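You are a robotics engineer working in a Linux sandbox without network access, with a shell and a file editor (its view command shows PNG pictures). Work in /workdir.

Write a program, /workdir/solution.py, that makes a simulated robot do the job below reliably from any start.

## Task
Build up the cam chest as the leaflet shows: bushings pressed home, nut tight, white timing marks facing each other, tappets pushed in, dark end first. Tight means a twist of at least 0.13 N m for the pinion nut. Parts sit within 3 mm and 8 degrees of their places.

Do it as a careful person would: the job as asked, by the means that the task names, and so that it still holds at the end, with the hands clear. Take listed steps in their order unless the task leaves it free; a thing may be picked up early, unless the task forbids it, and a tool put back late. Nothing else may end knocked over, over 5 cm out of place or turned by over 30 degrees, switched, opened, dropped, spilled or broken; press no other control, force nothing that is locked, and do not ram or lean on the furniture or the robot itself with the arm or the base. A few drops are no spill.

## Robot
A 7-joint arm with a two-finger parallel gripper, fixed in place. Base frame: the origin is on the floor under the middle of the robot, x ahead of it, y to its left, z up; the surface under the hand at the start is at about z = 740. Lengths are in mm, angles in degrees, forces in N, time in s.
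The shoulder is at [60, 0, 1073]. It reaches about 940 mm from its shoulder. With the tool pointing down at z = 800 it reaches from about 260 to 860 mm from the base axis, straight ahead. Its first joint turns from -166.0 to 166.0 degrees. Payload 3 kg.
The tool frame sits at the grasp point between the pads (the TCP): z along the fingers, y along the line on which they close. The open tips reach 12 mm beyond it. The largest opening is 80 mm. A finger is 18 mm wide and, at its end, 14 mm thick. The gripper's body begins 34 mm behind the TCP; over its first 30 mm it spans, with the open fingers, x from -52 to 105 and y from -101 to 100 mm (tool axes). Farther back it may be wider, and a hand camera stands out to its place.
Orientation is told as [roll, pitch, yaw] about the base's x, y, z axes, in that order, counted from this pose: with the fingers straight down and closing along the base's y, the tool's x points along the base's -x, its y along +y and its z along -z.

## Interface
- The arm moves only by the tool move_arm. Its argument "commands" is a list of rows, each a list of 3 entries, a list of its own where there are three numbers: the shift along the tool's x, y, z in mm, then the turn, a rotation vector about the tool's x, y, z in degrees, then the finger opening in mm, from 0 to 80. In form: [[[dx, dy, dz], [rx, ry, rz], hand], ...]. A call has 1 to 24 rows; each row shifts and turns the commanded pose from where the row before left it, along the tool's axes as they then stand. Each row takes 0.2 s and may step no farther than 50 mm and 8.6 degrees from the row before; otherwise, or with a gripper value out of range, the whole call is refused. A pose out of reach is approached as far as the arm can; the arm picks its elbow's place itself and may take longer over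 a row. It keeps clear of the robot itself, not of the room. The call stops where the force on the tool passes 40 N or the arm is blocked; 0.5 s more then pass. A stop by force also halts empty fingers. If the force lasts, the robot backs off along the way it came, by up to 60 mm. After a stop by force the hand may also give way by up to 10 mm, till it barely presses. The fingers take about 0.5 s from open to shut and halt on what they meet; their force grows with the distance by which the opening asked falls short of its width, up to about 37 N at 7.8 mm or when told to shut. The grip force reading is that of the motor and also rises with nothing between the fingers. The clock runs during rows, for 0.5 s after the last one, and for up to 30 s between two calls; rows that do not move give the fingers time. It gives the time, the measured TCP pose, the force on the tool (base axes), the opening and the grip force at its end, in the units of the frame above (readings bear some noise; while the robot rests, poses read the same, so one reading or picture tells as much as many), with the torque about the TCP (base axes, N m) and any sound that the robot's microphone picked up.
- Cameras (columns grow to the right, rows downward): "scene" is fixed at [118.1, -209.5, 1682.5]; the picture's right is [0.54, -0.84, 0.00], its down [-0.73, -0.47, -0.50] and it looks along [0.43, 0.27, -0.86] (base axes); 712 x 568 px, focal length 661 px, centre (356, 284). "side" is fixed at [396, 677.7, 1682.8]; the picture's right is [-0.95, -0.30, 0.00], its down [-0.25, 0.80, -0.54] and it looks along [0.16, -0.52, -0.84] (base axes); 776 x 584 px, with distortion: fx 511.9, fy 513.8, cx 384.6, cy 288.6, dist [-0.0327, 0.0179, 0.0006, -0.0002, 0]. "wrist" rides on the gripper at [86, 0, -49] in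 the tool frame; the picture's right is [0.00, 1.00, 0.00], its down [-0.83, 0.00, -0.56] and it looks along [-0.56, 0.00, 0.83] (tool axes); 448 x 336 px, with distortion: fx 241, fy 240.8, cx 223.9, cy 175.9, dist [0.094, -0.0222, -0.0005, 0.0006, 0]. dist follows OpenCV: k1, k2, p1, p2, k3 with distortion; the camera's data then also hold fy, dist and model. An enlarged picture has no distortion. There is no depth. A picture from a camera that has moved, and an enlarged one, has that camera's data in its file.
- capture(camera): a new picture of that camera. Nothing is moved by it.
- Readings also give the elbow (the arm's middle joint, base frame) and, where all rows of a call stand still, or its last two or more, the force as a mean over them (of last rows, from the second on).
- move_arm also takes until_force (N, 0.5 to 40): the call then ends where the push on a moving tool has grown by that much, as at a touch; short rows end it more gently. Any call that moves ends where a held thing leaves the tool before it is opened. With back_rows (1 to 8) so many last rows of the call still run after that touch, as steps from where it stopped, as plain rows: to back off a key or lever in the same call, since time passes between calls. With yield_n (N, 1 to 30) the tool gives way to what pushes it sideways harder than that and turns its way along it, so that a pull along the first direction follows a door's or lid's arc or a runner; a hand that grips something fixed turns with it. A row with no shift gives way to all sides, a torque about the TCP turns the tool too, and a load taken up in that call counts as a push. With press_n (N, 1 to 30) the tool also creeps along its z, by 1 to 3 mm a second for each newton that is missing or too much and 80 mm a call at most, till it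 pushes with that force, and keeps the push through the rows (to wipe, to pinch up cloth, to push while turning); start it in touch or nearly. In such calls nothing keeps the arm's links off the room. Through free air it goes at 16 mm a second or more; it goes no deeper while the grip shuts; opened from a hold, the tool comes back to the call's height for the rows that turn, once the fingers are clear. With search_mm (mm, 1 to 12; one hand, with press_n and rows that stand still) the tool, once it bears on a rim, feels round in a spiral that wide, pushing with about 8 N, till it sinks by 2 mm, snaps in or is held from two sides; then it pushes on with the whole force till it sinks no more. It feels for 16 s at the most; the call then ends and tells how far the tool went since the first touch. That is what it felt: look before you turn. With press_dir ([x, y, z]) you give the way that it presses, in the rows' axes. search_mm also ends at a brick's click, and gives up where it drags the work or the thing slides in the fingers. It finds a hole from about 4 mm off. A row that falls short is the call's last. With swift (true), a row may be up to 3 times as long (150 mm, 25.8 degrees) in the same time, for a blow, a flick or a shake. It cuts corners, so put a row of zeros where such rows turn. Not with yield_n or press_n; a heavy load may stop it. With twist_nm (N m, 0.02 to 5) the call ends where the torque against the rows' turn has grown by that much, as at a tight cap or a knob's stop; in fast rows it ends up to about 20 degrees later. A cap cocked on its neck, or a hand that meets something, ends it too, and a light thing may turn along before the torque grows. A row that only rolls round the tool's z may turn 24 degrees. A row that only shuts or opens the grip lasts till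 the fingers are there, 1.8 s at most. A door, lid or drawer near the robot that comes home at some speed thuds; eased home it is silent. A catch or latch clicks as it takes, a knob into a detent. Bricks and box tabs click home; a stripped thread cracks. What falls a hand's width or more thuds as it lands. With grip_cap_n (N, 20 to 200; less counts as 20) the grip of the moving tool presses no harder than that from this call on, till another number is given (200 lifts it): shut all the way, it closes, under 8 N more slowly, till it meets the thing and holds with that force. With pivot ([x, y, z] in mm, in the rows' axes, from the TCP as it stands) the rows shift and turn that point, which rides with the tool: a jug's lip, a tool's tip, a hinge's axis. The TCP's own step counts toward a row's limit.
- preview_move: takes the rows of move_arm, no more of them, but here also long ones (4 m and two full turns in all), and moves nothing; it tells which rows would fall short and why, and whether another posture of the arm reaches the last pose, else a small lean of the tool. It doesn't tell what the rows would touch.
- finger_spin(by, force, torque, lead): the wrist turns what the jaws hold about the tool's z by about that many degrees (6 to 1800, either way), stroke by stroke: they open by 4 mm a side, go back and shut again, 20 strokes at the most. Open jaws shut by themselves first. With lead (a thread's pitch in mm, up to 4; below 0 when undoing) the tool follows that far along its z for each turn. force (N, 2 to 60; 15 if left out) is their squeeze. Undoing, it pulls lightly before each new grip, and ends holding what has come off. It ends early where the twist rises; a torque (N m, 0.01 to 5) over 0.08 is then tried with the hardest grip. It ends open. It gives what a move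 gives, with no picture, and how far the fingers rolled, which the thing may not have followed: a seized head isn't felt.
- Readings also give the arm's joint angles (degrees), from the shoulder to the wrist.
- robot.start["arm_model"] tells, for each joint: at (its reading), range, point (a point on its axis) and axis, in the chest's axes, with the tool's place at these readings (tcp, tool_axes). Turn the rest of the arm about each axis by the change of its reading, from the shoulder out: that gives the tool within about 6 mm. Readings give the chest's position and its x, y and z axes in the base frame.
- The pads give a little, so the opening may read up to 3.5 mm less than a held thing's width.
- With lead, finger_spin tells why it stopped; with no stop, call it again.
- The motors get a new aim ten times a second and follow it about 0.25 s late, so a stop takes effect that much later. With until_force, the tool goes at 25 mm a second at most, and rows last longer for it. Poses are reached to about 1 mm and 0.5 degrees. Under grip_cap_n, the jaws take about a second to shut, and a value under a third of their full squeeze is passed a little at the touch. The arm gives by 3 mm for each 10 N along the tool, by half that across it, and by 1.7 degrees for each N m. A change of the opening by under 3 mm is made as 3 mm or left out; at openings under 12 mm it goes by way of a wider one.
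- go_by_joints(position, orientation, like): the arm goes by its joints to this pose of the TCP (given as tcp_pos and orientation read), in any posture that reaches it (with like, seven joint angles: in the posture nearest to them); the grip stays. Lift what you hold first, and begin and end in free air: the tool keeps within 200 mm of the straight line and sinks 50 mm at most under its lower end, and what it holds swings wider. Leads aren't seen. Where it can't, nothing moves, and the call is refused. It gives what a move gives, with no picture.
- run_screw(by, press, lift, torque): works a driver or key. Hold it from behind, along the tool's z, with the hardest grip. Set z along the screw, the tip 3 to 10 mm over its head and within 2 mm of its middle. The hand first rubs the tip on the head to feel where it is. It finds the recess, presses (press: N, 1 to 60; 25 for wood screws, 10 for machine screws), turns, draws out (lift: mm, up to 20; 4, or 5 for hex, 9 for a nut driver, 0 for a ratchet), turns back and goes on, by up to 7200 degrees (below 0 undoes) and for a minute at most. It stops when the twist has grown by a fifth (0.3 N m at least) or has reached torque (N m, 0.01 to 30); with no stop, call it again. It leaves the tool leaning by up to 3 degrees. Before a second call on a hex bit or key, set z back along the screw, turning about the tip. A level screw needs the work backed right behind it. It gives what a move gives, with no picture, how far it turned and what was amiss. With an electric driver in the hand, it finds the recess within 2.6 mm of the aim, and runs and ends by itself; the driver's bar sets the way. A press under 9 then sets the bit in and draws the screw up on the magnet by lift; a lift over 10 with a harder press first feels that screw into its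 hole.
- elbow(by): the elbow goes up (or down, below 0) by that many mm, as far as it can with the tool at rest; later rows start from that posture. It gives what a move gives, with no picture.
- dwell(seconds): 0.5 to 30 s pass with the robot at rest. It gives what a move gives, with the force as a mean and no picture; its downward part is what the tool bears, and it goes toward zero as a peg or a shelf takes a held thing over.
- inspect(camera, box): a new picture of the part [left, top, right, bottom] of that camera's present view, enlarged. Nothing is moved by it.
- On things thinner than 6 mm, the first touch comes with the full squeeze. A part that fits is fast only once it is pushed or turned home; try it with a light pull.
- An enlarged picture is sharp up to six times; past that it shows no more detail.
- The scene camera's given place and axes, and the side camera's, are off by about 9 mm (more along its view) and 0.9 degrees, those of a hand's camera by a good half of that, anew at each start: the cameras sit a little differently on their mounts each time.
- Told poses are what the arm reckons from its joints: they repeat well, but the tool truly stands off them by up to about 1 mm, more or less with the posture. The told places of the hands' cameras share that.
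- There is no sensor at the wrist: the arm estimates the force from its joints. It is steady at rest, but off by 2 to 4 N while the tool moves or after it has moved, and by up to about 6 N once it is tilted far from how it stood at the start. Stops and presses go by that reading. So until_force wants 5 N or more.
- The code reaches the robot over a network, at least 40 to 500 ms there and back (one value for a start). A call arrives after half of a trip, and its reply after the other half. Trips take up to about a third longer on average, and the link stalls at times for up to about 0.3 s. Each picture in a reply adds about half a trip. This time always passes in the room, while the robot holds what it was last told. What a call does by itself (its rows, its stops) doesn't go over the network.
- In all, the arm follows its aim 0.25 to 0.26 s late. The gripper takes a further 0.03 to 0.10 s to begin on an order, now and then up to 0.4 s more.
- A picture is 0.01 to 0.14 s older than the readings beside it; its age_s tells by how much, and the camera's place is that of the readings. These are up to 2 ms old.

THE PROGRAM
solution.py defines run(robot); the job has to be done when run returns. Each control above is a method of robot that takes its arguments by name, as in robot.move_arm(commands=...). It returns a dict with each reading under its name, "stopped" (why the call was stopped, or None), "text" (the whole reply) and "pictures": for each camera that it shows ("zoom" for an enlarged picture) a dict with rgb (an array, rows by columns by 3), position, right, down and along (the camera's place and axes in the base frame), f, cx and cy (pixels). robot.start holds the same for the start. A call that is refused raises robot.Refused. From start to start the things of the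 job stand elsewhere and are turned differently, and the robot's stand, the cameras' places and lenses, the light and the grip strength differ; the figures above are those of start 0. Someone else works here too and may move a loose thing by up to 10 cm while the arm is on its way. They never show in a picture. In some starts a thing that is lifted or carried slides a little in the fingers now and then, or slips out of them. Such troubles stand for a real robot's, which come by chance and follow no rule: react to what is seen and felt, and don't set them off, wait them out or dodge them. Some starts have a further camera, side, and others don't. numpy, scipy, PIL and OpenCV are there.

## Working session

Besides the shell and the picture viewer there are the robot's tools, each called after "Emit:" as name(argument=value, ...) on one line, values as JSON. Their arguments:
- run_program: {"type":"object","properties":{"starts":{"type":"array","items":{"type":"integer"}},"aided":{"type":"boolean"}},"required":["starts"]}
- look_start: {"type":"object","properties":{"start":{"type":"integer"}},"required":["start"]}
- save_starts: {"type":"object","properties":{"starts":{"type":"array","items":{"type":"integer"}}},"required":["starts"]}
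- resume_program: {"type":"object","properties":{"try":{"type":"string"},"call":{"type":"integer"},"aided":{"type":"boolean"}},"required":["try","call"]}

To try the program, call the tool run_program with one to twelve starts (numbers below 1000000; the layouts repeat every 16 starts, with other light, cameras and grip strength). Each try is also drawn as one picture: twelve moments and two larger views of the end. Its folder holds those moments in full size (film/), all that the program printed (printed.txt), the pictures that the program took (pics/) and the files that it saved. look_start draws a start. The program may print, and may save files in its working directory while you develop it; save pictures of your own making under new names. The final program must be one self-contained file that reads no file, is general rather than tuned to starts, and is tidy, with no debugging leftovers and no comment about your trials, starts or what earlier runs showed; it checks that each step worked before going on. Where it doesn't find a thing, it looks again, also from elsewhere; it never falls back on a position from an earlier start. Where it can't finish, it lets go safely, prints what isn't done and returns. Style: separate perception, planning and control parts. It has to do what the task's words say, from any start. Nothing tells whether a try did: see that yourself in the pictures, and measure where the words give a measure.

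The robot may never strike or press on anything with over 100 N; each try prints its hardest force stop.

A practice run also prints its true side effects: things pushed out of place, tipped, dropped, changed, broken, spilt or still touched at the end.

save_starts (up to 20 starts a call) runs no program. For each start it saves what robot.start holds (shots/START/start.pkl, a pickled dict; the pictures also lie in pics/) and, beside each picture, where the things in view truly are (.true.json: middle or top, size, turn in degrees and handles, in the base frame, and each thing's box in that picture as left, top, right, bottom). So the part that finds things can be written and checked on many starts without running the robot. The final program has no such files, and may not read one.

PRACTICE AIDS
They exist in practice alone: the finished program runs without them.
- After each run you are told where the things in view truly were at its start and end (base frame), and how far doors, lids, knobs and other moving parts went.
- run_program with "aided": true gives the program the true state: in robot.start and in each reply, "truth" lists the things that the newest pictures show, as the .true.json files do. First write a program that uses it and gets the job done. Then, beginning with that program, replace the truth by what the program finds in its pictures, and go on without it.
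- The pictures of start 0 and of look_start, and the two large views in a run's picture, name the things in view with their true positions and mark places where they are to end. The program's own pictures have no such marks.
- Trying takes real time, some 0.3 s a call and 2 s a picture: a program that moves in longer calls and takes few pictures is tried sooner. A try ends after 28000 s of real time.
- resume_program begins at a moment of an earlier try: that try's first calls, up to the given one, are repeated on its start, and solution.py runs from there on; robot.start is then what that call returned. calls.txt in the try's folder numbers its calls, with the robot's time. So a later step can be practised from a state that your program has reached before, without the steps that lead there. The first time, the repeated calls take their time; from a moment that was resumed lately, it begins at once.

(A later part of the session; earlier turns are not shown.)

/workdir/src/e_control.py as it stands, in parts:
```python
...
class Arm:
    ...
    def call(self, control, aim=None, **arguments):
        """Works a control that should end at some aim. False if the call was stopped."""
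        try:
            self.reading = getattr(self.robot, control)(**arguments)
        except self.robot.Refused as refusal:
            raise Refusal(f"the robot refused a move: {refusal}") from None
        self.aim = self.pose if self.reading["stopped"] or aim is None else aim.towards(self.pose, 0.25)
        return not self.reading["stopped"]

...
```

```bash
cd /workdir; cat > dev/dr.sh <<'E'
#!/bin/bash
for r in /workdir/runs/$1*; do echo "== $(basename $r) $(tail -1 $r/out.txt)"; python3 - $r/out.txt <<'P'
import sys,re
for blk in open(sys.argv[1]).read().split('STEP ')[1:]:
    L=blk.split('\n'); o=[]; bad=False
    for l in L[1:]:
        if l.startswith('DROP'): o.append('D'+re.sub(r'[ .]+',',',l[l.index('['):]).replace('[,','[').replace(',]',']')); bad=True
        elif l.startswith('  stock'): m=re.findall(r'\((.*?)\)',l.split('|')[0]); o.append('('+';'.join(m)+')' if m else '.')
        elif l.startswith('  plan'): o.append('NONE' if 'None' in l else ('f' if 'final' in l else 's')+'E'*('END' in l)+'k'*('skew' in l))
        elif l.startswith('GAVE'): o.append('GAVEUP'); bad=True
        elif l and not l.startswith((' ','SKIP','FINI','real','The cam')) and not l.endswith('dropped'): o.append('<'+l.split(': ')[-1].split(';')[0][-38:]+'>'); bad=True
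    if bad: print(' ',L[0].split(' cpu')[0].replace(' cam',''),''.join(o).replace(' 0.',' .')[:420])
P
done
E
chmod +x dev/dr.sh; dev/dr.sh 015
```

```text
== 015_start32 real 2797 cpu 516 clock 1878
  red bushing fD[-74,249,187](-111,281,12 t89 .51)f
  yellow bushing sD[-172,414,190](-189,397,12 t75 .52)s(-171,411,9 t0 .70)f
  pinion fD[-141,-265,86](-140,-264,5 t0 .60)f
  nut fD[132,-137,197](145,-182,5 t0 .70)s(-188,-330,5 t0 .65)f
  red gear fD[16,208,73](15,207,41 t0 .71)f
  green gear fD[8,-33,171](2,-10,84 t5 .41)f
  blue gear fD[20,-71,163].(25,-98,73 t144 .43)sk(-166,414,30 t135 .49)sk(-168,406,24 t59 .56)f
  yellow shim fD[36,-252,53](36,-252,17 t0 .72)f
  green shim fD[22,-72,193]..........(29,-113,41 t0 .68)f
  blue shim NONENONEGAVEUP
== 015_start33 real 1984 cpu 204 clock 1470
  blue bushing fD[130,234,194](128,229,9 t0 .70)f
  pinion sD[224,-299,81](223,-298,5 t0 .59)s(-169,230,4 t0 .60)f
  nut fD[-167,-101,39](-167,-100,5 t0 .61)f
  yellow gear fD[-24,468,135](-7,475,24 t59 .55)f
  green gear fD[-13,-17,172](-53,9,76 t0 .67)f
  blue gear fD[-217,370,167](-215,396,24 t59 .54)f
  red shim fD[26,-69,188]....(2,-183,1 t0 .70)f
  yellow shim fD[-25,-312,59](-25,-311,17 t0 .70)f
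  blue shim NONENONEGAVEUP
  yellow tappet fD[-128,-245,102](-128,-243,27 t89 .59)f
== 015_start35 real 2562 cpu 412 clock 1856
  red bushing fD[27,73,187].(42,104,51 t75 .63)s(-169,350,9 t0 .71)s(-169,350,9 t0 .67)s(-170,349,9 t0 .70)s(-169,349,9 t0 .62)s(-169,349,9 t0 .69)s(-169,350,9 t0 .70)s(-169,350,9 t0 .69)s(-169,350,9 t0 .70)GAVEUP
  yellow bushing f<the bushing isn't where it was>(-163,413,10 t0 .66)f
  green bushing fD[70,359,80](67,360,17 t0 .65)f
  yellow gear sD[-118,201,184](-60,167,34 t30 .63)f
  green gear fD[215,376,68](215,375,36 t0 .62)f
  green shim fD[31,-207,189](35,-233,13 t19 .70)f
  blue shim fD[36,-297,161](35,-297,17 t0 .67)f
  yellow tappet fD[-90,71,198](-110,108,9 t89 .52)f
  green tappet fD[-47,-281,131](-47,-281,27 t89 .59)f
  blue tappet fD[-49,-219,200](-68,-253,16 t89 .55)f
== 015_start38 real 3601 cpu 962 clock 2373
  yellow bushing fD[21,115,187].(12,169,12 t15 .61)f
  blue bushing skD[-42,-153,185]....(62,5,48 t180 .64)sk(-190,-330,9 t180 .62)s(-192,-334,12 t75 .53)s(-193,-333,9 t0 .69)f
  worm sD[222,-239,200]...(243,-473,13 t89 .58)NONENONEGAVEUP
  yellow gear fD[2,13,177].......(35,92,70 t136 .44)sk(-188,-331,30 t135 .49)sk<the held thing left the tool>..(-104,-314,24 t59 .62)f<it found no way there>
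  red gear fD[19,88,164]....(215,195,24 t59 .65)f
  green gear fD[-185,54,146]..(-262,-28,30 t136 .44)sk(-187,-331,30 t135 .47)sk(-172,411,24 t59 .54)f
  green shim fD[37,-298,101](36,-298,17 t0 .68)f
  blue shim fD[46,-227,196](63,-274,7 t26 .59)NONENONEGAVEUP
  red tappet fD[-34,-103,198]........(28,-225,14 t98 .41)f<the tappet isn't where it was>(-41,-253,27 t90 .53)......(28,-225,14 t98 .43)f
  yellow tappet fD[-43,-300,59](-46,-275,16 t90 .56)f
  green tappet sk<the tappet isn't where it was><Traceback (most recent call last):><the tappet isn't where it was><exception, another exception occurred:><Traceback (most recent call last):><dev time cap>
== 015_start43 real 1940 cpu 202 clock 1329
  yellow bushing fD[37,446,151](37,445,9 t0 .69)f
  blue bushing sD[180,284,194](214,264,10 t0 .70)f
  worm sEkD[-171,415,190](-164,412,13 t90 .55)s(-170,410,15 t0 .78)f
  pinion sD[248,-375,50](248,-375,5 t0 .54)s(-169,411,4 t0 .66)f
  nut fD[163,-317,53](163,-316,5 t0 .72)f
  red tappet fD[-164,-219,146].(-158,-245,17 t90 .59)f
  yellow tappet fD[-132,-353,73](-132,-353,27 t90 .63)f
  blue tappet fD[-72,-135,196](-97,-170,9 t89 .66)f
== 015_start44 real 2242 cpu 342 clock 1626
  red bushing fD[-120,247,67](-120,246,9 t0 .70)f
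  green bushing fD[97,157,187](108,182,9 t0 .68)f
  blue bushing fD[116,26,193].(215,81,12 t84 .68)s(-149,243,9 t0 .66)f
  pinion fD[48,26,191]....(35,-105,44 t0 .56)NONENONEGAVEUP
  red gear fD[33,72,171](44,66,64 t63 .61)f
  blue gear fD[-127,-90,149](-145,-109,24 t59 .59)(-118,-184,5 t0 .67)f
  red shim fD[26,-133,189](24,-164,4 t15 .56)f
  yellow shim fD[33,-186,196](35,-223,13 t21 .72)f
  blue shim NONENONEGAVEUP
  red tappet fD[-63,-176,147].(-62,-203,17 t89 .59)f
  yellow tappet fD[-61,-314,66](-61,-314,27 t89 .63)f
== 015_start45 real 3606 cpu 1217 clock 2151
  worm fD[48,1,187].(29,-24,55 t0 .75)f
  pinion sD[-108,-324,196]...................NONENONEGAVEUP
  yellow gear f<the held thing left the tool>(131,189,24 t59 .59)s(-173,-328,24 t59 .62)f
  yellow shim fD[2,39,189].......(38,-41,41 t0 .72)f
  blue shim NONENONEGAVEUP
  red tappet fD[-37,-201,196](-37,-234,17 t89 .61)f
  green tappet fD[-44,-218,195]......................<Traceback (most recent call last):><dev time cap>
== 015_start46 real 3742 cpu 1001 clock 2125
  yellow bushing fD[-57,467,102](-57,467,10 t0 .63)f
  blue bushing fD[48,-73,191].(58,-40,49 t0 .74)f
  worm fD[25,17,187]
  pinion sD[241,-285,192](252,-287,4 t0 .60)s(-191,430,5 t0 .60)f
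  nut sD[250,-237,194](263,-239,5 t0 .62)s(-190,430,5 t0 .63)f
  yellow gear fD[-74,211,171](-74,243,34 t30 .67)f
  red gear fD[113,186,180](90,186,24 t59 .56)f
  green gear fD[-15,-19,175]...................NONENONEGAVEUP
  yellow shim fD[16,5,188].(53,-57,42 t0 .51)f
  blue tappet fD[-66,-326,198](23,-364,9 t89 .47).................<Traceback (most recent call last):><dev time cap>
```

```bash
cd /workdir
grep -h -A1 "REFUSED" runs/015_*/out.txt | sed -E 's/ +/ /g; s/the robot refused a move: //' | cut -c1-150 | head -30; grep -n -B3 -A12 "cam gear: the arm was stopped: it found" runs/015_start38/out.txt | sed -E 's/ +/ /g' | cut -c1-190; grep -m3 -n go_by runs/015_start38/calls.txt
```

```text
REFUSED it found no way there; nothing moved [-102. 12. 10. 131. 129. 27. 51.] [ -55. 10. 0. 127. 0. 43. -102.]
 #576 1139s offer/carry/travel [ 261.8 -544.2 948.1] e [-0.1 -0.3 0.5] F [-3.9, 1.4, -4.4] op 15.8 27.2 
1:1 1.9 s go_by_joints
3:3 4.1 s go_by_joints
7:7 7.2 s go_by_joints
```

```bash
cd /workdir; ls; wc -l src/*.py
```

```text
build.sh
dev
pics
runs
shots
solution.py
src
start0
   175 src/a_geometry.py
   341 src/b_drawings.py
   598 src/c_perception.py
   417 src/d_planning.py
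   463 src/e_control.py
    60 src/f_job.py
  2054 total
```

```bash
cd /workdir; cat src/a_geometry.py src/b_drawings.py
```

```text
"""Builds up the cam chest: bushings, worm, pinion, nut, cam gears, shims and tappets.

The file has five parts: geometry, the drawings of the parts, perception, planning and control;
the job at its end puts them together. Lengths are in mm, angles in degrees, forces in N.
"""
import itertools
from dataclasses import dataclass, field, replace
from functools import cache, cached_property

import cv2
import numpy as np
from scipy import ndimage
from scipy.optimize import least_squares
from scipy.spatial.transform import Rotation

# ======================================================================================
# Geometry
# ======================================================================================

EX, EY, EZ = np.eye(3)
DOWN = np.diag([-1.0, 1.0, -1.0])


def vec(*values):
    return np.array(values, float)


def norm(v):
    return np.linalg.norm(v, axis=-1)


def unit(v):
    v = np.asarray(v, float)
    return v / np.maximum(norm(v), 1e-12)[..., None]


def wrap(angle, period=360.0):
    return (angle + period / 2) % period - period / 2


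def heading(v):
    return float(np.degrees(np.arctan2(v[1], v[0])))


def level(angle):
    """The level unit vector with that heading."""
    a = np.radians(angle)
    return np.stack([np.cos(a), np.sin(a), np.zeros_like(a)], -1)


def angle_between(a, b):
    return float(np.degrees(np.arccos(np.clip(unit(a) @ unit(b), -1, 1))))


def turn(rotvec):
    """The matrix of a rotation vector in degrees."""
    return cv2.Rodrigues(np.radians(np.asarray(rotvec, float)))[0]


def turn_of(matrix):
    return Rotation.from_matrix(matrix).as_rotvec(degrees=True)


def yawed(angle):
    return turn(angle * EZ)


def swing(a, b):
    """The smallest rotation that takes direction a to direction b."""
    axis = np.cross(a, b)
    if norm(axis) < 1e-9:
        axis = np.cross(a, EX if abs(a[0]) < 0.9 else EY)
    return turn(unit(axis) * angle_between(a, b))


class Pose:
    """A place p and axes R (as columns)."""

    def __init__(self, p=(0, 0, 0), R=np.eye(3)):
        self.p, self.R = np.array(p, float), np.array(R, float)

    def __matmul__(self, other):
        if isinstance(other, Pose):
            return Pose(self @ other.p, self.R @ other.R)
        return np.asarray(other, float) @ self.R.T + self.p

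    def inverse(self):
        return Pose(-self.p @ self.R, self.R.T)

    def local(self, points):
        return (np.asarray(points, float) - self.p) @ self.R

    def shifted(self, by):
        return Pose(self.p + by, self.R)

    def raised(self, by):
        return self.shifted(by * EZ)

    def turned(self, rotation, about):
        return Pose(about + rotation @ (self.p - about), rotation @ self.R)

    def towards(self, other, share):
        return Pose(self.p + share * (other.p - self.p),
                    self.R @ turn(share * turn_of(self.R.T @ other.R)))

    @property
    def axis(self):
        return self.R[:, 2]

    @property
    def yaw(self):
        return heading(swing(self.axis, EZ) @ self.R[:, 0])


def hand_down(place, yaw):
    """The tool's pose with the fingers straight down."""
    return Pose(place, yawed(yaw) @ DOWN)


class Kinematics:
    """The arm's joints, for choosing poses that it reaches with its elbow up."""

    STRETCHED = 38.0

    def __init__(self, start):
        model = start["arm_model"]
        chest = Pose(start["chest position"], np.array(start["chest axes"]).T)
        self.at = np.array(model["at"], float)
        self.low, self.high = np.array(model["range"], float).T
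        self.points = chest @ model["point"]
        self.axes = unit(np.array(model["axis"]) @ chest.R.T)
        self.tool = chest @ Pose(model["tcp"], Rotation.from_matrix(np.array(model["tool_axes"]).T).as_matrix())
        self.shoulder, self.wrist = self.points[0], self.tool.local(self.points[5])
        self.span = norm(self.forward(vec(0, 0, 0, self.STRETCHED, 0, 0, 0))[1][5] - self.shoulder)

    def forward(self, joints):
        """The tool's pose, and a point and the direction of each joint's axis."""
        R, p = np.eye(3), np.zeros(3)
        points, axes = np.empty((7, 3)), np.empty((7, 3))
        for i, change in enumerate(joints - self.at):
            points[i], axes[i] = R @ self.points[i] + p, R @ self.axes[i]
            R = R @ turn(self.axes[i] * change)
            p = points[i] - R @ self.points[i]
        return Pose(p, R) @ self.tool, points, axes

    def is_too_far(self, pose):
        """Whether the wrist would be out of reach, however the last joint were turned."""
        shoulder = pose.local(self.shoulder)
        return np.hypot(norm(shoulder[:2]) - norm(self.wrist[:2]), shoulder[2] - self.wrist[2]) > self.span

    def solve(self, pose, seed=None):
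        """Joint angles for a pose: the nearest to a seed, else with the elbow up. None if out of reach."""
        pull = vec(0, 0, 0.5, 0, 0.05, 0, 0) if seed is None else np.zeros(7)
        if seed is None:
            bearing = heading(pose.p - 200 * pose.axis - self.shoulder)
            roll = heading(swing(pose.axis, -EZ) @ -pose.R[:, 0])
            seed = vec(bearing, 20, 0, 115, 0, 45, bearing - roll)
        joints = np.array(seed, float)
        for count in range(24):
            now, points, axes = self.forward(joints)
            error = np.r_[(pose.p - now.p) / 300, cv2.Rodrigues(pose.R @ now.R.T)[0].ravel()]
            if norm(error) < 3e-4:
                middle = (self.low + self.high) / 2
                return middle + wrap(joints - middle)
            J = np.c_[np.cross(axes, now.p - points) / 300, axes].T
            wish = -np.radians(joints) * pull * (count < 8)
            step = np.degrees(wish + J.T @ np.linalg.solve(J @ J.T + 1e-4 * np.eye(6), error - J @ wish))
            joints += step * min(1.0, 25 / np.abs(step).max())
        return None

    def margin(self, joints):
        """Degrees left to the nearest joint stop or to a stretched elbow."""
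        if joints is None:
            return -np.inf
        return min((joints - self.low).min(), (self.high - joints).min(), joints[3] - self.STRETCHED)


# ======================================================================================
# Drawings: the measures of the chest and the parts, and the edges that a camera sees of them
# ======================================================================================

def ring(centre, radius, ex=EX, ey=EY, spacing=1.5):
    """Points and tangents along a circle, as an array (n, 2, 3)."""
    count = max(12, int(2 * np.pi * radius / spacing))
    a = ((np.arange(count) + 0.5) * 2 * np.pi / count)[:, None]
    return np.stack([centre + radius * (np.cos(a) * ex + np.sin(a) * ey), np.cos(a) * ey - np.sin(a) * ex], 1)


def stroke(a, b, spacing=1.5):
    """Points and tangents along a straight edge."""
    a, b = np.asarray(a, float), np.asarray(b, float)
    count = max(2, int(norm(b - a) / spacing))
    share = ((np.arange(count) + 1) / (count + 1))[:, None]
    return np.stack([a + share * (b - a), np.tile(unit(b - a), (count, 1))], 1)


def polygon(corners, spacing=1.5):
    return np.vstack([stroke(corners[i - 1], corners[i], spacing) for i in range(len(corners))])


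def placed(edges, pose):
    return np.stack([pose @ edges[:, 0], edges[:, 1] @ pose.R.T], 1)


class Box:
    """A solid box between two corners, given in some frame."""

    def __init__(self, low, high, frame=Pose()):
        low, high = np.array(low, float), np.array(high, float)
        self.frame, self.half = frame @ Pose((low + high) / 2), np.abs(high - low) / 2

    def moved(self, pose):
        return Box(-self.half, self.half, pose @ self.frame)

    def as_prism(self):
        """A frame, half the sides of a box, and how far its upright sides are rounded outward."""
        return self.frame, self.half, 0.0

    def distance(self, points):
        over = np.abs(self.frame.local(points)) - self.half
        return norm(np.maximum(over, 0)) + np.minimum(over.max(-1), 0)

    def hides(self, points, eye, grow=0.0):
        """Which points the box hides from the eye."""
        start = self.frame.local(points)
        way = self.frame.local(eye) - start + 1e-9
        a, b = (-self.half - grow - start) / way, (self.half + grow - start) / way
        enter, leave = np.minimum(a, b).max(-1), np.maximum(a, b).min(-1)
        return (enter < leave) & (leave > 0) & (enter < 1)

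    def skin(self, spacing):
        """Points all over the box's faces."""
        steps = [np.linspace(-h, h, int(np.ceil(2 * h / spacing)) + 1) for h in self.half]
        grid = np.stack(np.meshgrid(*steps), -1).reshape(-1, 3)
        return self.frame @ grid[(np.abs(grid) > self.half - 1e-6).any(1)]


class Tube:
    """A cylinder round the z axis of some frame. It can be seen through its bore, but not reached through."""

    def __init__(self, radius, low, high, bore=0.0, frame=Pose()):
        self.radius, self.low, self.high, self.bore, self.frame = radius, low, high, bore, frame

    def moved(self, pose):
        return Tube(self.radius, self.low, self.high, self.bore, pose @ self.frame)

    def as_prism(self):
        return self.frame @ Pose((self.low + self.high) / 2 * EZ), (self.high - self.low) / 2 * EZ, self.radius

    def distance(self, points):
        local = self.frame.local(points)
        out = norm(local[..., :2]) - self.radius
        over = np.maximum(self.low - local[..., 2], local[..., 2] - self.high)
        return np.hypot(np.maximum(out, 0), np.maximum(over, 0)) + np.minimum(np.maximum(out, over), 0)

    def hides(self, points, eye, grow=0.0):
        start = self.frame.local(points)
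        way = self.frame.local(eye) - start + 1e-9
        ends = np.clip((vec(self.low - grow, self.high + grow) - start[:, 2:]) / way[:, 2:], 0, 1)
        enter, leave = ends.min(1), ends.max(1)
        nearest = np.clip(-(start * way)[:, :2].sum(1) / (way * way)[:, :2].sum(1), enter, leave)
        radii = norm(start[:, :2] + np.stack([nearest, enter, leave])[..., None] * way[:, :2])
        return (enter < leave) & (radii[0] < self.radius + grow) & (radii.max(0) > self.bore - grow)

    def skin(self, spacing):
        levels = np.linspace(self.low, self.high, int(np.ceil((self.high - self.low) / spacing)) + 1)
        return self.frame @ np.vstack([ring(z * EZ, self.radius, spacing=spacing)[:, 0] for z in levels])


class Obstacles:
    """Boxes and tubes, stacked for measuring many distances at once."""

    def __init__(self, solids):
        frames, self.halves, self.radii = zip(*(solid.as_prism() for solid in solids))
        self.places, self.axes = np.array([f.p for f in frames]), np.array([f.R for f in frames])
        self.halves, self.radii = np.array(self.halves), np.array(self.radii)

    def distances(self, points, chosen=slice(None)):
        """An array (solids, points)."""
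        over = (np.abs((points - self.places[chosen, None]) @ self.axes[chosen]) - self.halves[chosen, None]).clip(0)
        return np.hypot((np.hypot(over[..., 0], over[..., 1]) - self.radii[chosen, None]).clip(0), over[..., 2])

    def gaps(self, points, within=40):
        """The gaps between a cloud of points and the solids near it."""
        middle = points.mean(0, keepdims=True)
        near = self.distances(middle)[:, 0] < norm(points - middle).max() + within
        return self.distances(points, near).min(1)


def unhidden(edges, eye, solids, grow=0.0):
    for solid in solids:
        edges = edges[~solid.hides(edges[:, 0], eye, grow)]
    return edges


def rectangle(low, high, height, spacing=1.5):
    return polygon([(low[0], low[1], height), (high[0], low[1], height),
                    (high[0], high[1], height), (low[0], high[1], height)], spacing)


def around(edges, angles):
    """Copies of the edges, turned about z."""
    return np.vstack([placed(edges, Pose(R=yawed(angle))) for angle in angles])


class Chest:
    """The cam chest. Its frame lies on the bench between the two middle bores, x towards the leaflet."""

    FLOOR, WALL_TOP, BLOCK_TOP, PLATE_TOP = 40.0, 66.5, 75.05, 12.6
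    GUIDE_HEIGHT, GUIDE_INNER, GUIDE_OUTER = 56.9, 36.0, 60.0
    SEATS = {
        "red": Pose((21.32, 79.31, 0), yawed(-22.5)),
        "yellow": Pose((0, 27.85, 0), yawed(-22.5)),
        "green": Pose((0, -27.85, 0), yawed(22.5)),
        "blue": Pose((21.32, -79.31, 0), yawed(22.5)),
    }
    SHAFT = vec(41.36, 20.57, 0)
    BOSSES = [(21.32, -137.2), (68.25, -113.35), (103.35, 20.55), (68.25, 113.35), (21.32, 137.2)]
    WALL = [(-12, -123), (10, -133), (36, -131), (57, -120), (72, -98), (99, 9), (98, 35), (69, 106), (55, 122),
            (35, 132), (10, 133), (-12, 123)]

    def __init__(self):
        self.patches = {name: seat @ vec(-48, 0, self.BLOCK_TOP) for name, seat in self.SEATS.items()}
        self.solids = [Box((-self.GUIDE_OUTER, -24 * side, 0), (-self.GUIDE_INNER, 80 * side, self.BLOCK_TOP),
                           self.SEATS[name]) for name, side in (("yellow", 1), ("green", -1))]
        for a, b in itertools.pairwise(np.array(self.WALL, float)):
            frame = Pose((*a, 0), yawed(heading(b - a)))
            self.solids.append(Box((-1, -5, 0), (norm(b - a) + 1, 4, self.WALL_TOP), frame))
        self.solids += [Tube(7, 0, self.WALL_TOP, frame=Pose((x, y, 0))) for x, y in self.BOSSES]
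        self.solids += [tube.moved(Pose(self.SHAFT)) for tube in SHAFT.solids]
        self.screens = [*self.solids, Box((-20, -110, 0), (60, 110, self.FLOOR - 1.5))]
        self.solids += [Box((-75, -149, 0), (115, 149, self.PLATE_TOP)), Box((-58, -40, 0), (85, 40, self.FLOOR)),
                        Box((-20, -110, 0), (60, 110, self.FLOOR))]
        self.solids += [Tube(7, 0, 17.5, frame=Pose((x, y, 0))) for x in (-62, 103) for y in (-137, 137)]
        patch = rectangle((-55, -7), (-41, 7), self.BLOCK_TOP)
        self.middle = vec(0, 0, 0)
        self.lines = np.vstack([placed(patch, seat) for seat in self.SEATS.values()]
                               + [ring(vec(x, y, self.WALL_TOP), 2.45, spacing=0.5) for x, y in self.BOSSES])

    def edges(self, eye):
        return np.vstack([self.lines, ring(self.SHAFT + SHAFT.length * EZ, 2.95, spacing=0.5)])


@dataclass(eq=False)
class Kind:
    """A sort of part. All are round: z runs along the axis, up from the end that goes in first.

    A part that is fitted and timed has the chest's x and y axes. Rests: the tilts with which it can be put down, the best
    first. Odd tilts: further ones with which it may be found.
    """

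    name: str
    solids: list
    rings: list
    flanks: list
    face: tuple
    details: np.ndarray = field(default_factory=lambda: np.zeros((0, 2, 3)))
    spins: tuple = (0,)
    rests: tuple = (0,)
    odd_tilts: tuple = ()
    colour: str = ""
    marks: tuple = ()
    mark_radii: tuple = ()
    reversible: bool = False

    def __post_init__(self):
        self.length = max(tube.high for tube in self.solids)
        self.radius = max(tube.radius for tube in self.solids)
        self.middle, self.tilts = self.length / 2 * EZ, self.rests + self.odd_tilts
        self.lines = np.vstack([self.details] + [ring(z * EZ, radius) for radius, z in self.rings])

    def edges(self, eye):
        """The edges and outlines that can be seen from there."""
        lines = [self.lines]
        for radius, low, high in self.flanks:
            aside = np.degrees(np.arccos(min(1.0, radius / (norm(eye[:2]) + 1e-9))))
            if angle_between(eye - self.middle, EZ * np.sign(eye[2])) > 20:
                lines += [stroke(foot + low * EZ, foot + high * EZ) for foot in radius * level(heading(eye) + vec(aside, -aside))]
        return unhidden(np.vstack(lines), eye, self.solids, -0.15)

    def lowest(self, R):
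        """The height of the part's lowest point over its origin when it has these axes."""
        return min(z * R[2, 2] - tube.radius * norm(R[:2, 2]) for tube in self.solids for z in (tube.low, tube.high))


class Pinion(Kind):
    """Its teeth are too dark to show more than their outline."""

    PITCH = 360 / 11
    TEETH = around(np.vstack([stroke((16.15, 0, 0), (16.15, 0, 10))]
                             + [stroke((12, 2.05 * side, 5 + 3.9 * end), (16.15, 0.15 * side, 5 + 4.7 * end), 1.1)
                                for side in (1, -1) for end in (1, -1)]), 170 + PITCH * np.arange(11))

    def edges(self, eye):
        points = self.TEETH[:, 0]
        x, y, z = (points + unit(eye - points) * np.sinh(np.linspace(-2.6, 2.6, 32))[:, None, None] * 4).T
        rim = np.interp(np.abs(wrap(np.degrees(np.arctan2(y, x)) - 170, self.PITCH)), (0, 3.5, 11), (15.8, 14.6, 10.2))
        return np.vstack([super().edges(eye), self.TEETH[~((np.hypot(x, y) < rim) & (np.abs(z - 5) < 4.2)).any(1)]])


@dataclass(eq=False)
class Thing:
    """A part or a fixture, where it is, and how well the pictures bear that out."""

    kind: object
    pose: Pose
    support: float = 1.0

    @property
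    def middle(self):
        return self.pose @ self.kind.middle

    @property
    def solids(self):
        return [solid.moved(self.pose) for solid in self.kind.solids]

    def ways_round(self):
        """The part itself and, if its ends are alike, the same part counted from its other end; the more upright first."""
        reversed_part = replace(self, pose=self.pose @ Pose(self.kind.length * EZ, turn(180 * EX)))
        return sorted([self, reversed_part], key=lambda way: -way.pose.axis[2]) if self.kind.reversible else [self]


def cam_gear(colour, marks):
    return Kind(f"{colour} cam gear",
                solids=[Tube(7.15, 0, 17), Tube(12.5, 17, 35), Tube(24.3, 40, 50), Tube(29.5, 42, 47), Tube(8.05, 50, 70.1),
                       Tube(6.9, 70.1, 72.1)],
                rings=[(7.15, 1.5), (24.3, 40), (24.2, 49.9), (19.52, 50), (8.02, 50), (8.02, 70), (6.16, 72.05)],
                flanks=[(7.15, 1.5, 17), (8.05, 50, 70)], face=(13, 50),
                details=around(rectangle((15.5, -2.15), (24.87, 2.15), 50.27), marks),
                rests=(0, 60), odd_tilts=(35, 135, 85), colour=colour, marks=marks, mark_radii=(17, 18.5, 21, 23))


SHAFT = Kind("shaft", solids=[Tube(7, 0, 78.5), Tube(4, 78.5, 92.3), Tube(2.95, 92.3, 94.4)],
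             rings=[(2.95, 94.4)], flanks=[(4, 82, 92)], face=(2, 94.4),
             details=polygon([(4.9, -5.05, 40), (4.9, 5.05, 40), (4.9, 5.05, 78.6), (4.9, -5.05, 78.6)]))
GEARS = {"yellow": cam_gear("yellow", (-90, -10, 67.5)), "red": cam_gear("red", (-112.5,)),
         "green": cam_gear("green", (90, -67.5)), "blue": cam_gear("blue", (112.5,))}
BUSHING = Kind("bushing", solids=[Tube(9.85, 0, 11.6, 7.28), Tube(12.85, 11.6, 18.65, 7.28), Tube(12.85, 18.65, 20, 8.44)],
               rings=[(7.28, 0), (9.8, 0.9), (12.85, 11.65), (12.8, 20), (8.44, 20), (7.28, 18.65)],
               flanks=[(9.85, 0.9, 11.6), (12.85, 11.6, 20)], face=(10.7, 20),
               rests=(0, 78), odd_tilts=(180, 30, 150), colour="bronze")
WORM = Kind("worm", solids=[Tube(11.9, 0, 31, 8.4), Tube(13.2, 7, 24, 8.4)],
            rings=[(8.33, 0.1), (11.85, 0.1), (11.85, 30.9), (8.33, 30.9), (7.37, 29.8), (7.37, 1.2)],
            flanks=[(11.9, 0, 5), (11.9, 26, 31)], face=(10.1, 31),
            rests=(0, 90), odd_tilts=(22, 68), colour="steel", reversible=True)
PINION = Pinion("pinion", solids=[Tube(10.4, 0, 10, 7.5), Tube(16, 1.5, 8.5, 7.5)], rings=[(10.41, 0), (10.41, 10)],
                flanks=[], face=(9, 10),
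                details=np.vstack([around(rectangle((7.94, -1.13), (15.73, 1.13), 10.2, 1.0), [170]),
                                   *(stroke((4.8, -5.8, z), (4.8, 5.8, z)) for z in (0, 10)),
                                   [edge for z in (0, 10) for edge in ring(z * EZ, 7.53) if edge[0, 0] < 4.8]]),
                spins=(0, 11, 22), rests=(0, 90), odd_tilts=(180, 25, 155), colour="steel",
                marks=(170,), mark_radii=(9, 11, 13, 14.5))
NUT = Kind("nut", solids=[Tube(8.2, 0, 11, 4.7), Tube(9.45, 5, 6, 8.2)], rings=[(4.76, 0), (4.76, 11)], flanks=[],
           face=(6.5, 11), details=np.vstack([polygon(9.45 * level(np.arange(6) * 60.0) + z * EZ) for z in (0, 11)]),
           spins=(0, 15, 30, 45), rests=(0, 90), odd_tilts=(30, 60), colour="steel", reversible=True)
SHIM = Kind("shim", solids=[Tube(13.39, 0, 3, 9.1)], rings=[(13.36, 0), (9.06, 0), (13.36, 3), (9.06, 3)], flanks=[],
            face=(11.2, 3), odd_tilts=(20, 45, 70), colour="brass", reversible=True)
TAPPET = Kind("tappet", solids=[Tube(7.5, 0, 8.7), Tube(9.75, 8.7, 66)],
              rings=[(7.5, 1.9), (9.65, 8.9), (9.7, 50), (9.7, 53), (9.62, 65)],
              flanks=[(7.5, 2, 8), (9.75, 8.7, 65)], face=(5, 66), rests=(90,), odd_tilts=(70, 110))


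class Fixture:
    """Something that stands on the bench and must be left alone. Its outlines are level; its slots hold parts of one kind."""

    def __init__(self, name, solids, outlines, more=(), load=None, slots=()):
        self.name, self.solids, self.outlines, self.load, self.slots = name, solids, outlines, load, slots
        self.lines, self.middle = np.vstack([*outlines, *more]), vec(0, 0, 0)

    def edges(self, eye):
        return np.vstack([self.lines, *(placed(self.load.edges(slot.local(eye)), slot) for slot in self.slots)])


def tray(name, size, pegs=(), holes=(), rests=(), outlines=(), **load):
    corner, height = vec(*size[:2]) / 2, size[2]
    solids = [Box((*-corner, 0), (*corner, height)), *rests] + [Tube(r, 0, top, frame=Pose((0, y, 0))) for y, r, top in pegs]
    plate = np.vstack([rectangle(-corner, corner, height, 3)] + [ring(vec(x, y, height), 7.6) for x, y in holes])
    return Fixture(name, solids, [plate, *outlines], [ring(vec(0, y, top), r, spacing=0.7) for y, r, top in pegs], **load)


def leaflet():
    card = Pose((0, 0, 4.3), turn(28.4 * EY))
    sides = [placed(stroke((0, y, 0), (0, y, 200), 3), card) for y in (-210, 210)]
    return Fixture("leaflet", [Box((0, -211, -4), (6, 211, 300), card), Box((0, -211, 0), (160, 211, 6))],
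                   [placed(stroke((0, -210, 0), (0, 210, 0), 3), card)], sides)


ROW = (-69, -23, 23, 69)
LEAFLET = leaflet()
TRAYS = [
    tray("tappet tray", (70, 190, 7.8), rests=[Box((x - 4, y - 9, 0), (x + 4, y + 9, 22)) for x in (-20, 20) for y in ROW],
         outlines=[np.vstack([rectangle((-33, y - 9.7), (24.3, y + 9.7), 27, 3) for y in ROW])],
         load=TAPPET, slots=[Pose((33, y, 27), turn(-90 * EY)) for y in ROW]),
    tray("shim tray", (45, 190, 7.8), rests=[Box((-13, y - 9, 0), (13, y + 9, 15.7)) for y in ROW],
         outlines=[np.vstack([ring(vec(0, y, 19), 13.4, spacing=2) for y in ROW])],
         load=SHIM, slots=[Pose((0, y, 15.7)) for y in ROW]),
    tray("gear tray", (140, 150, 21.8), holes=itertools.product((-40, 40), (-45, 45))),
    tray("bushing tray", (50, 190, 7.8), pegs=[(y, 4.3, 15) for y in ROW]),
    tray("worm tray", (50, 190, 7.8), pegs=[(65, 3.4, 19), (0, 2.3, 15)]),
]
NEEDED = {**dict.fromkeys(GEARS.values(), 1), BUSHING: 4, WORM: 1, NUT: 1, PINION: 1, SHIM: 4, TAPPET: 4}

TOLD_CAMERA = Pose((86, 0, -48.7), np.array([[0, 1, 0], [-0.8268, 0, -0.5625], [-0.5625, 0, 0.8268]]).T)
FINGER_TIP = 12.0
HAND_BODY = [Box((-18, -101, -64), (18, 101, -34)), Box((-32, -103, -104), (32, 103, -64)),
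             Box((-52, -18, -86), (-28, 18, -46)), Box((32, -14, -104), (100, 14, -68)),
             Box((-15, -13, -33), (15, 13, -4), TOLD_CAMERA)]


def finger_boxes(opening):
    """The two fingers in the tool's frame: each is thin at its end and thicker at its root."""
    half = opening / 2
    return [box for side in (1, -1) for box in (
        Box((-9, side * half, -7), (9, side * (half + 14.5), FINGER_TIP)),
        Box((-10, side * half, -14), (10, side * (half + 19.5), -7)),
        Box((-10.5, side * (half + 5), -34), (10.5, side * (half + 26), -14)))]
```

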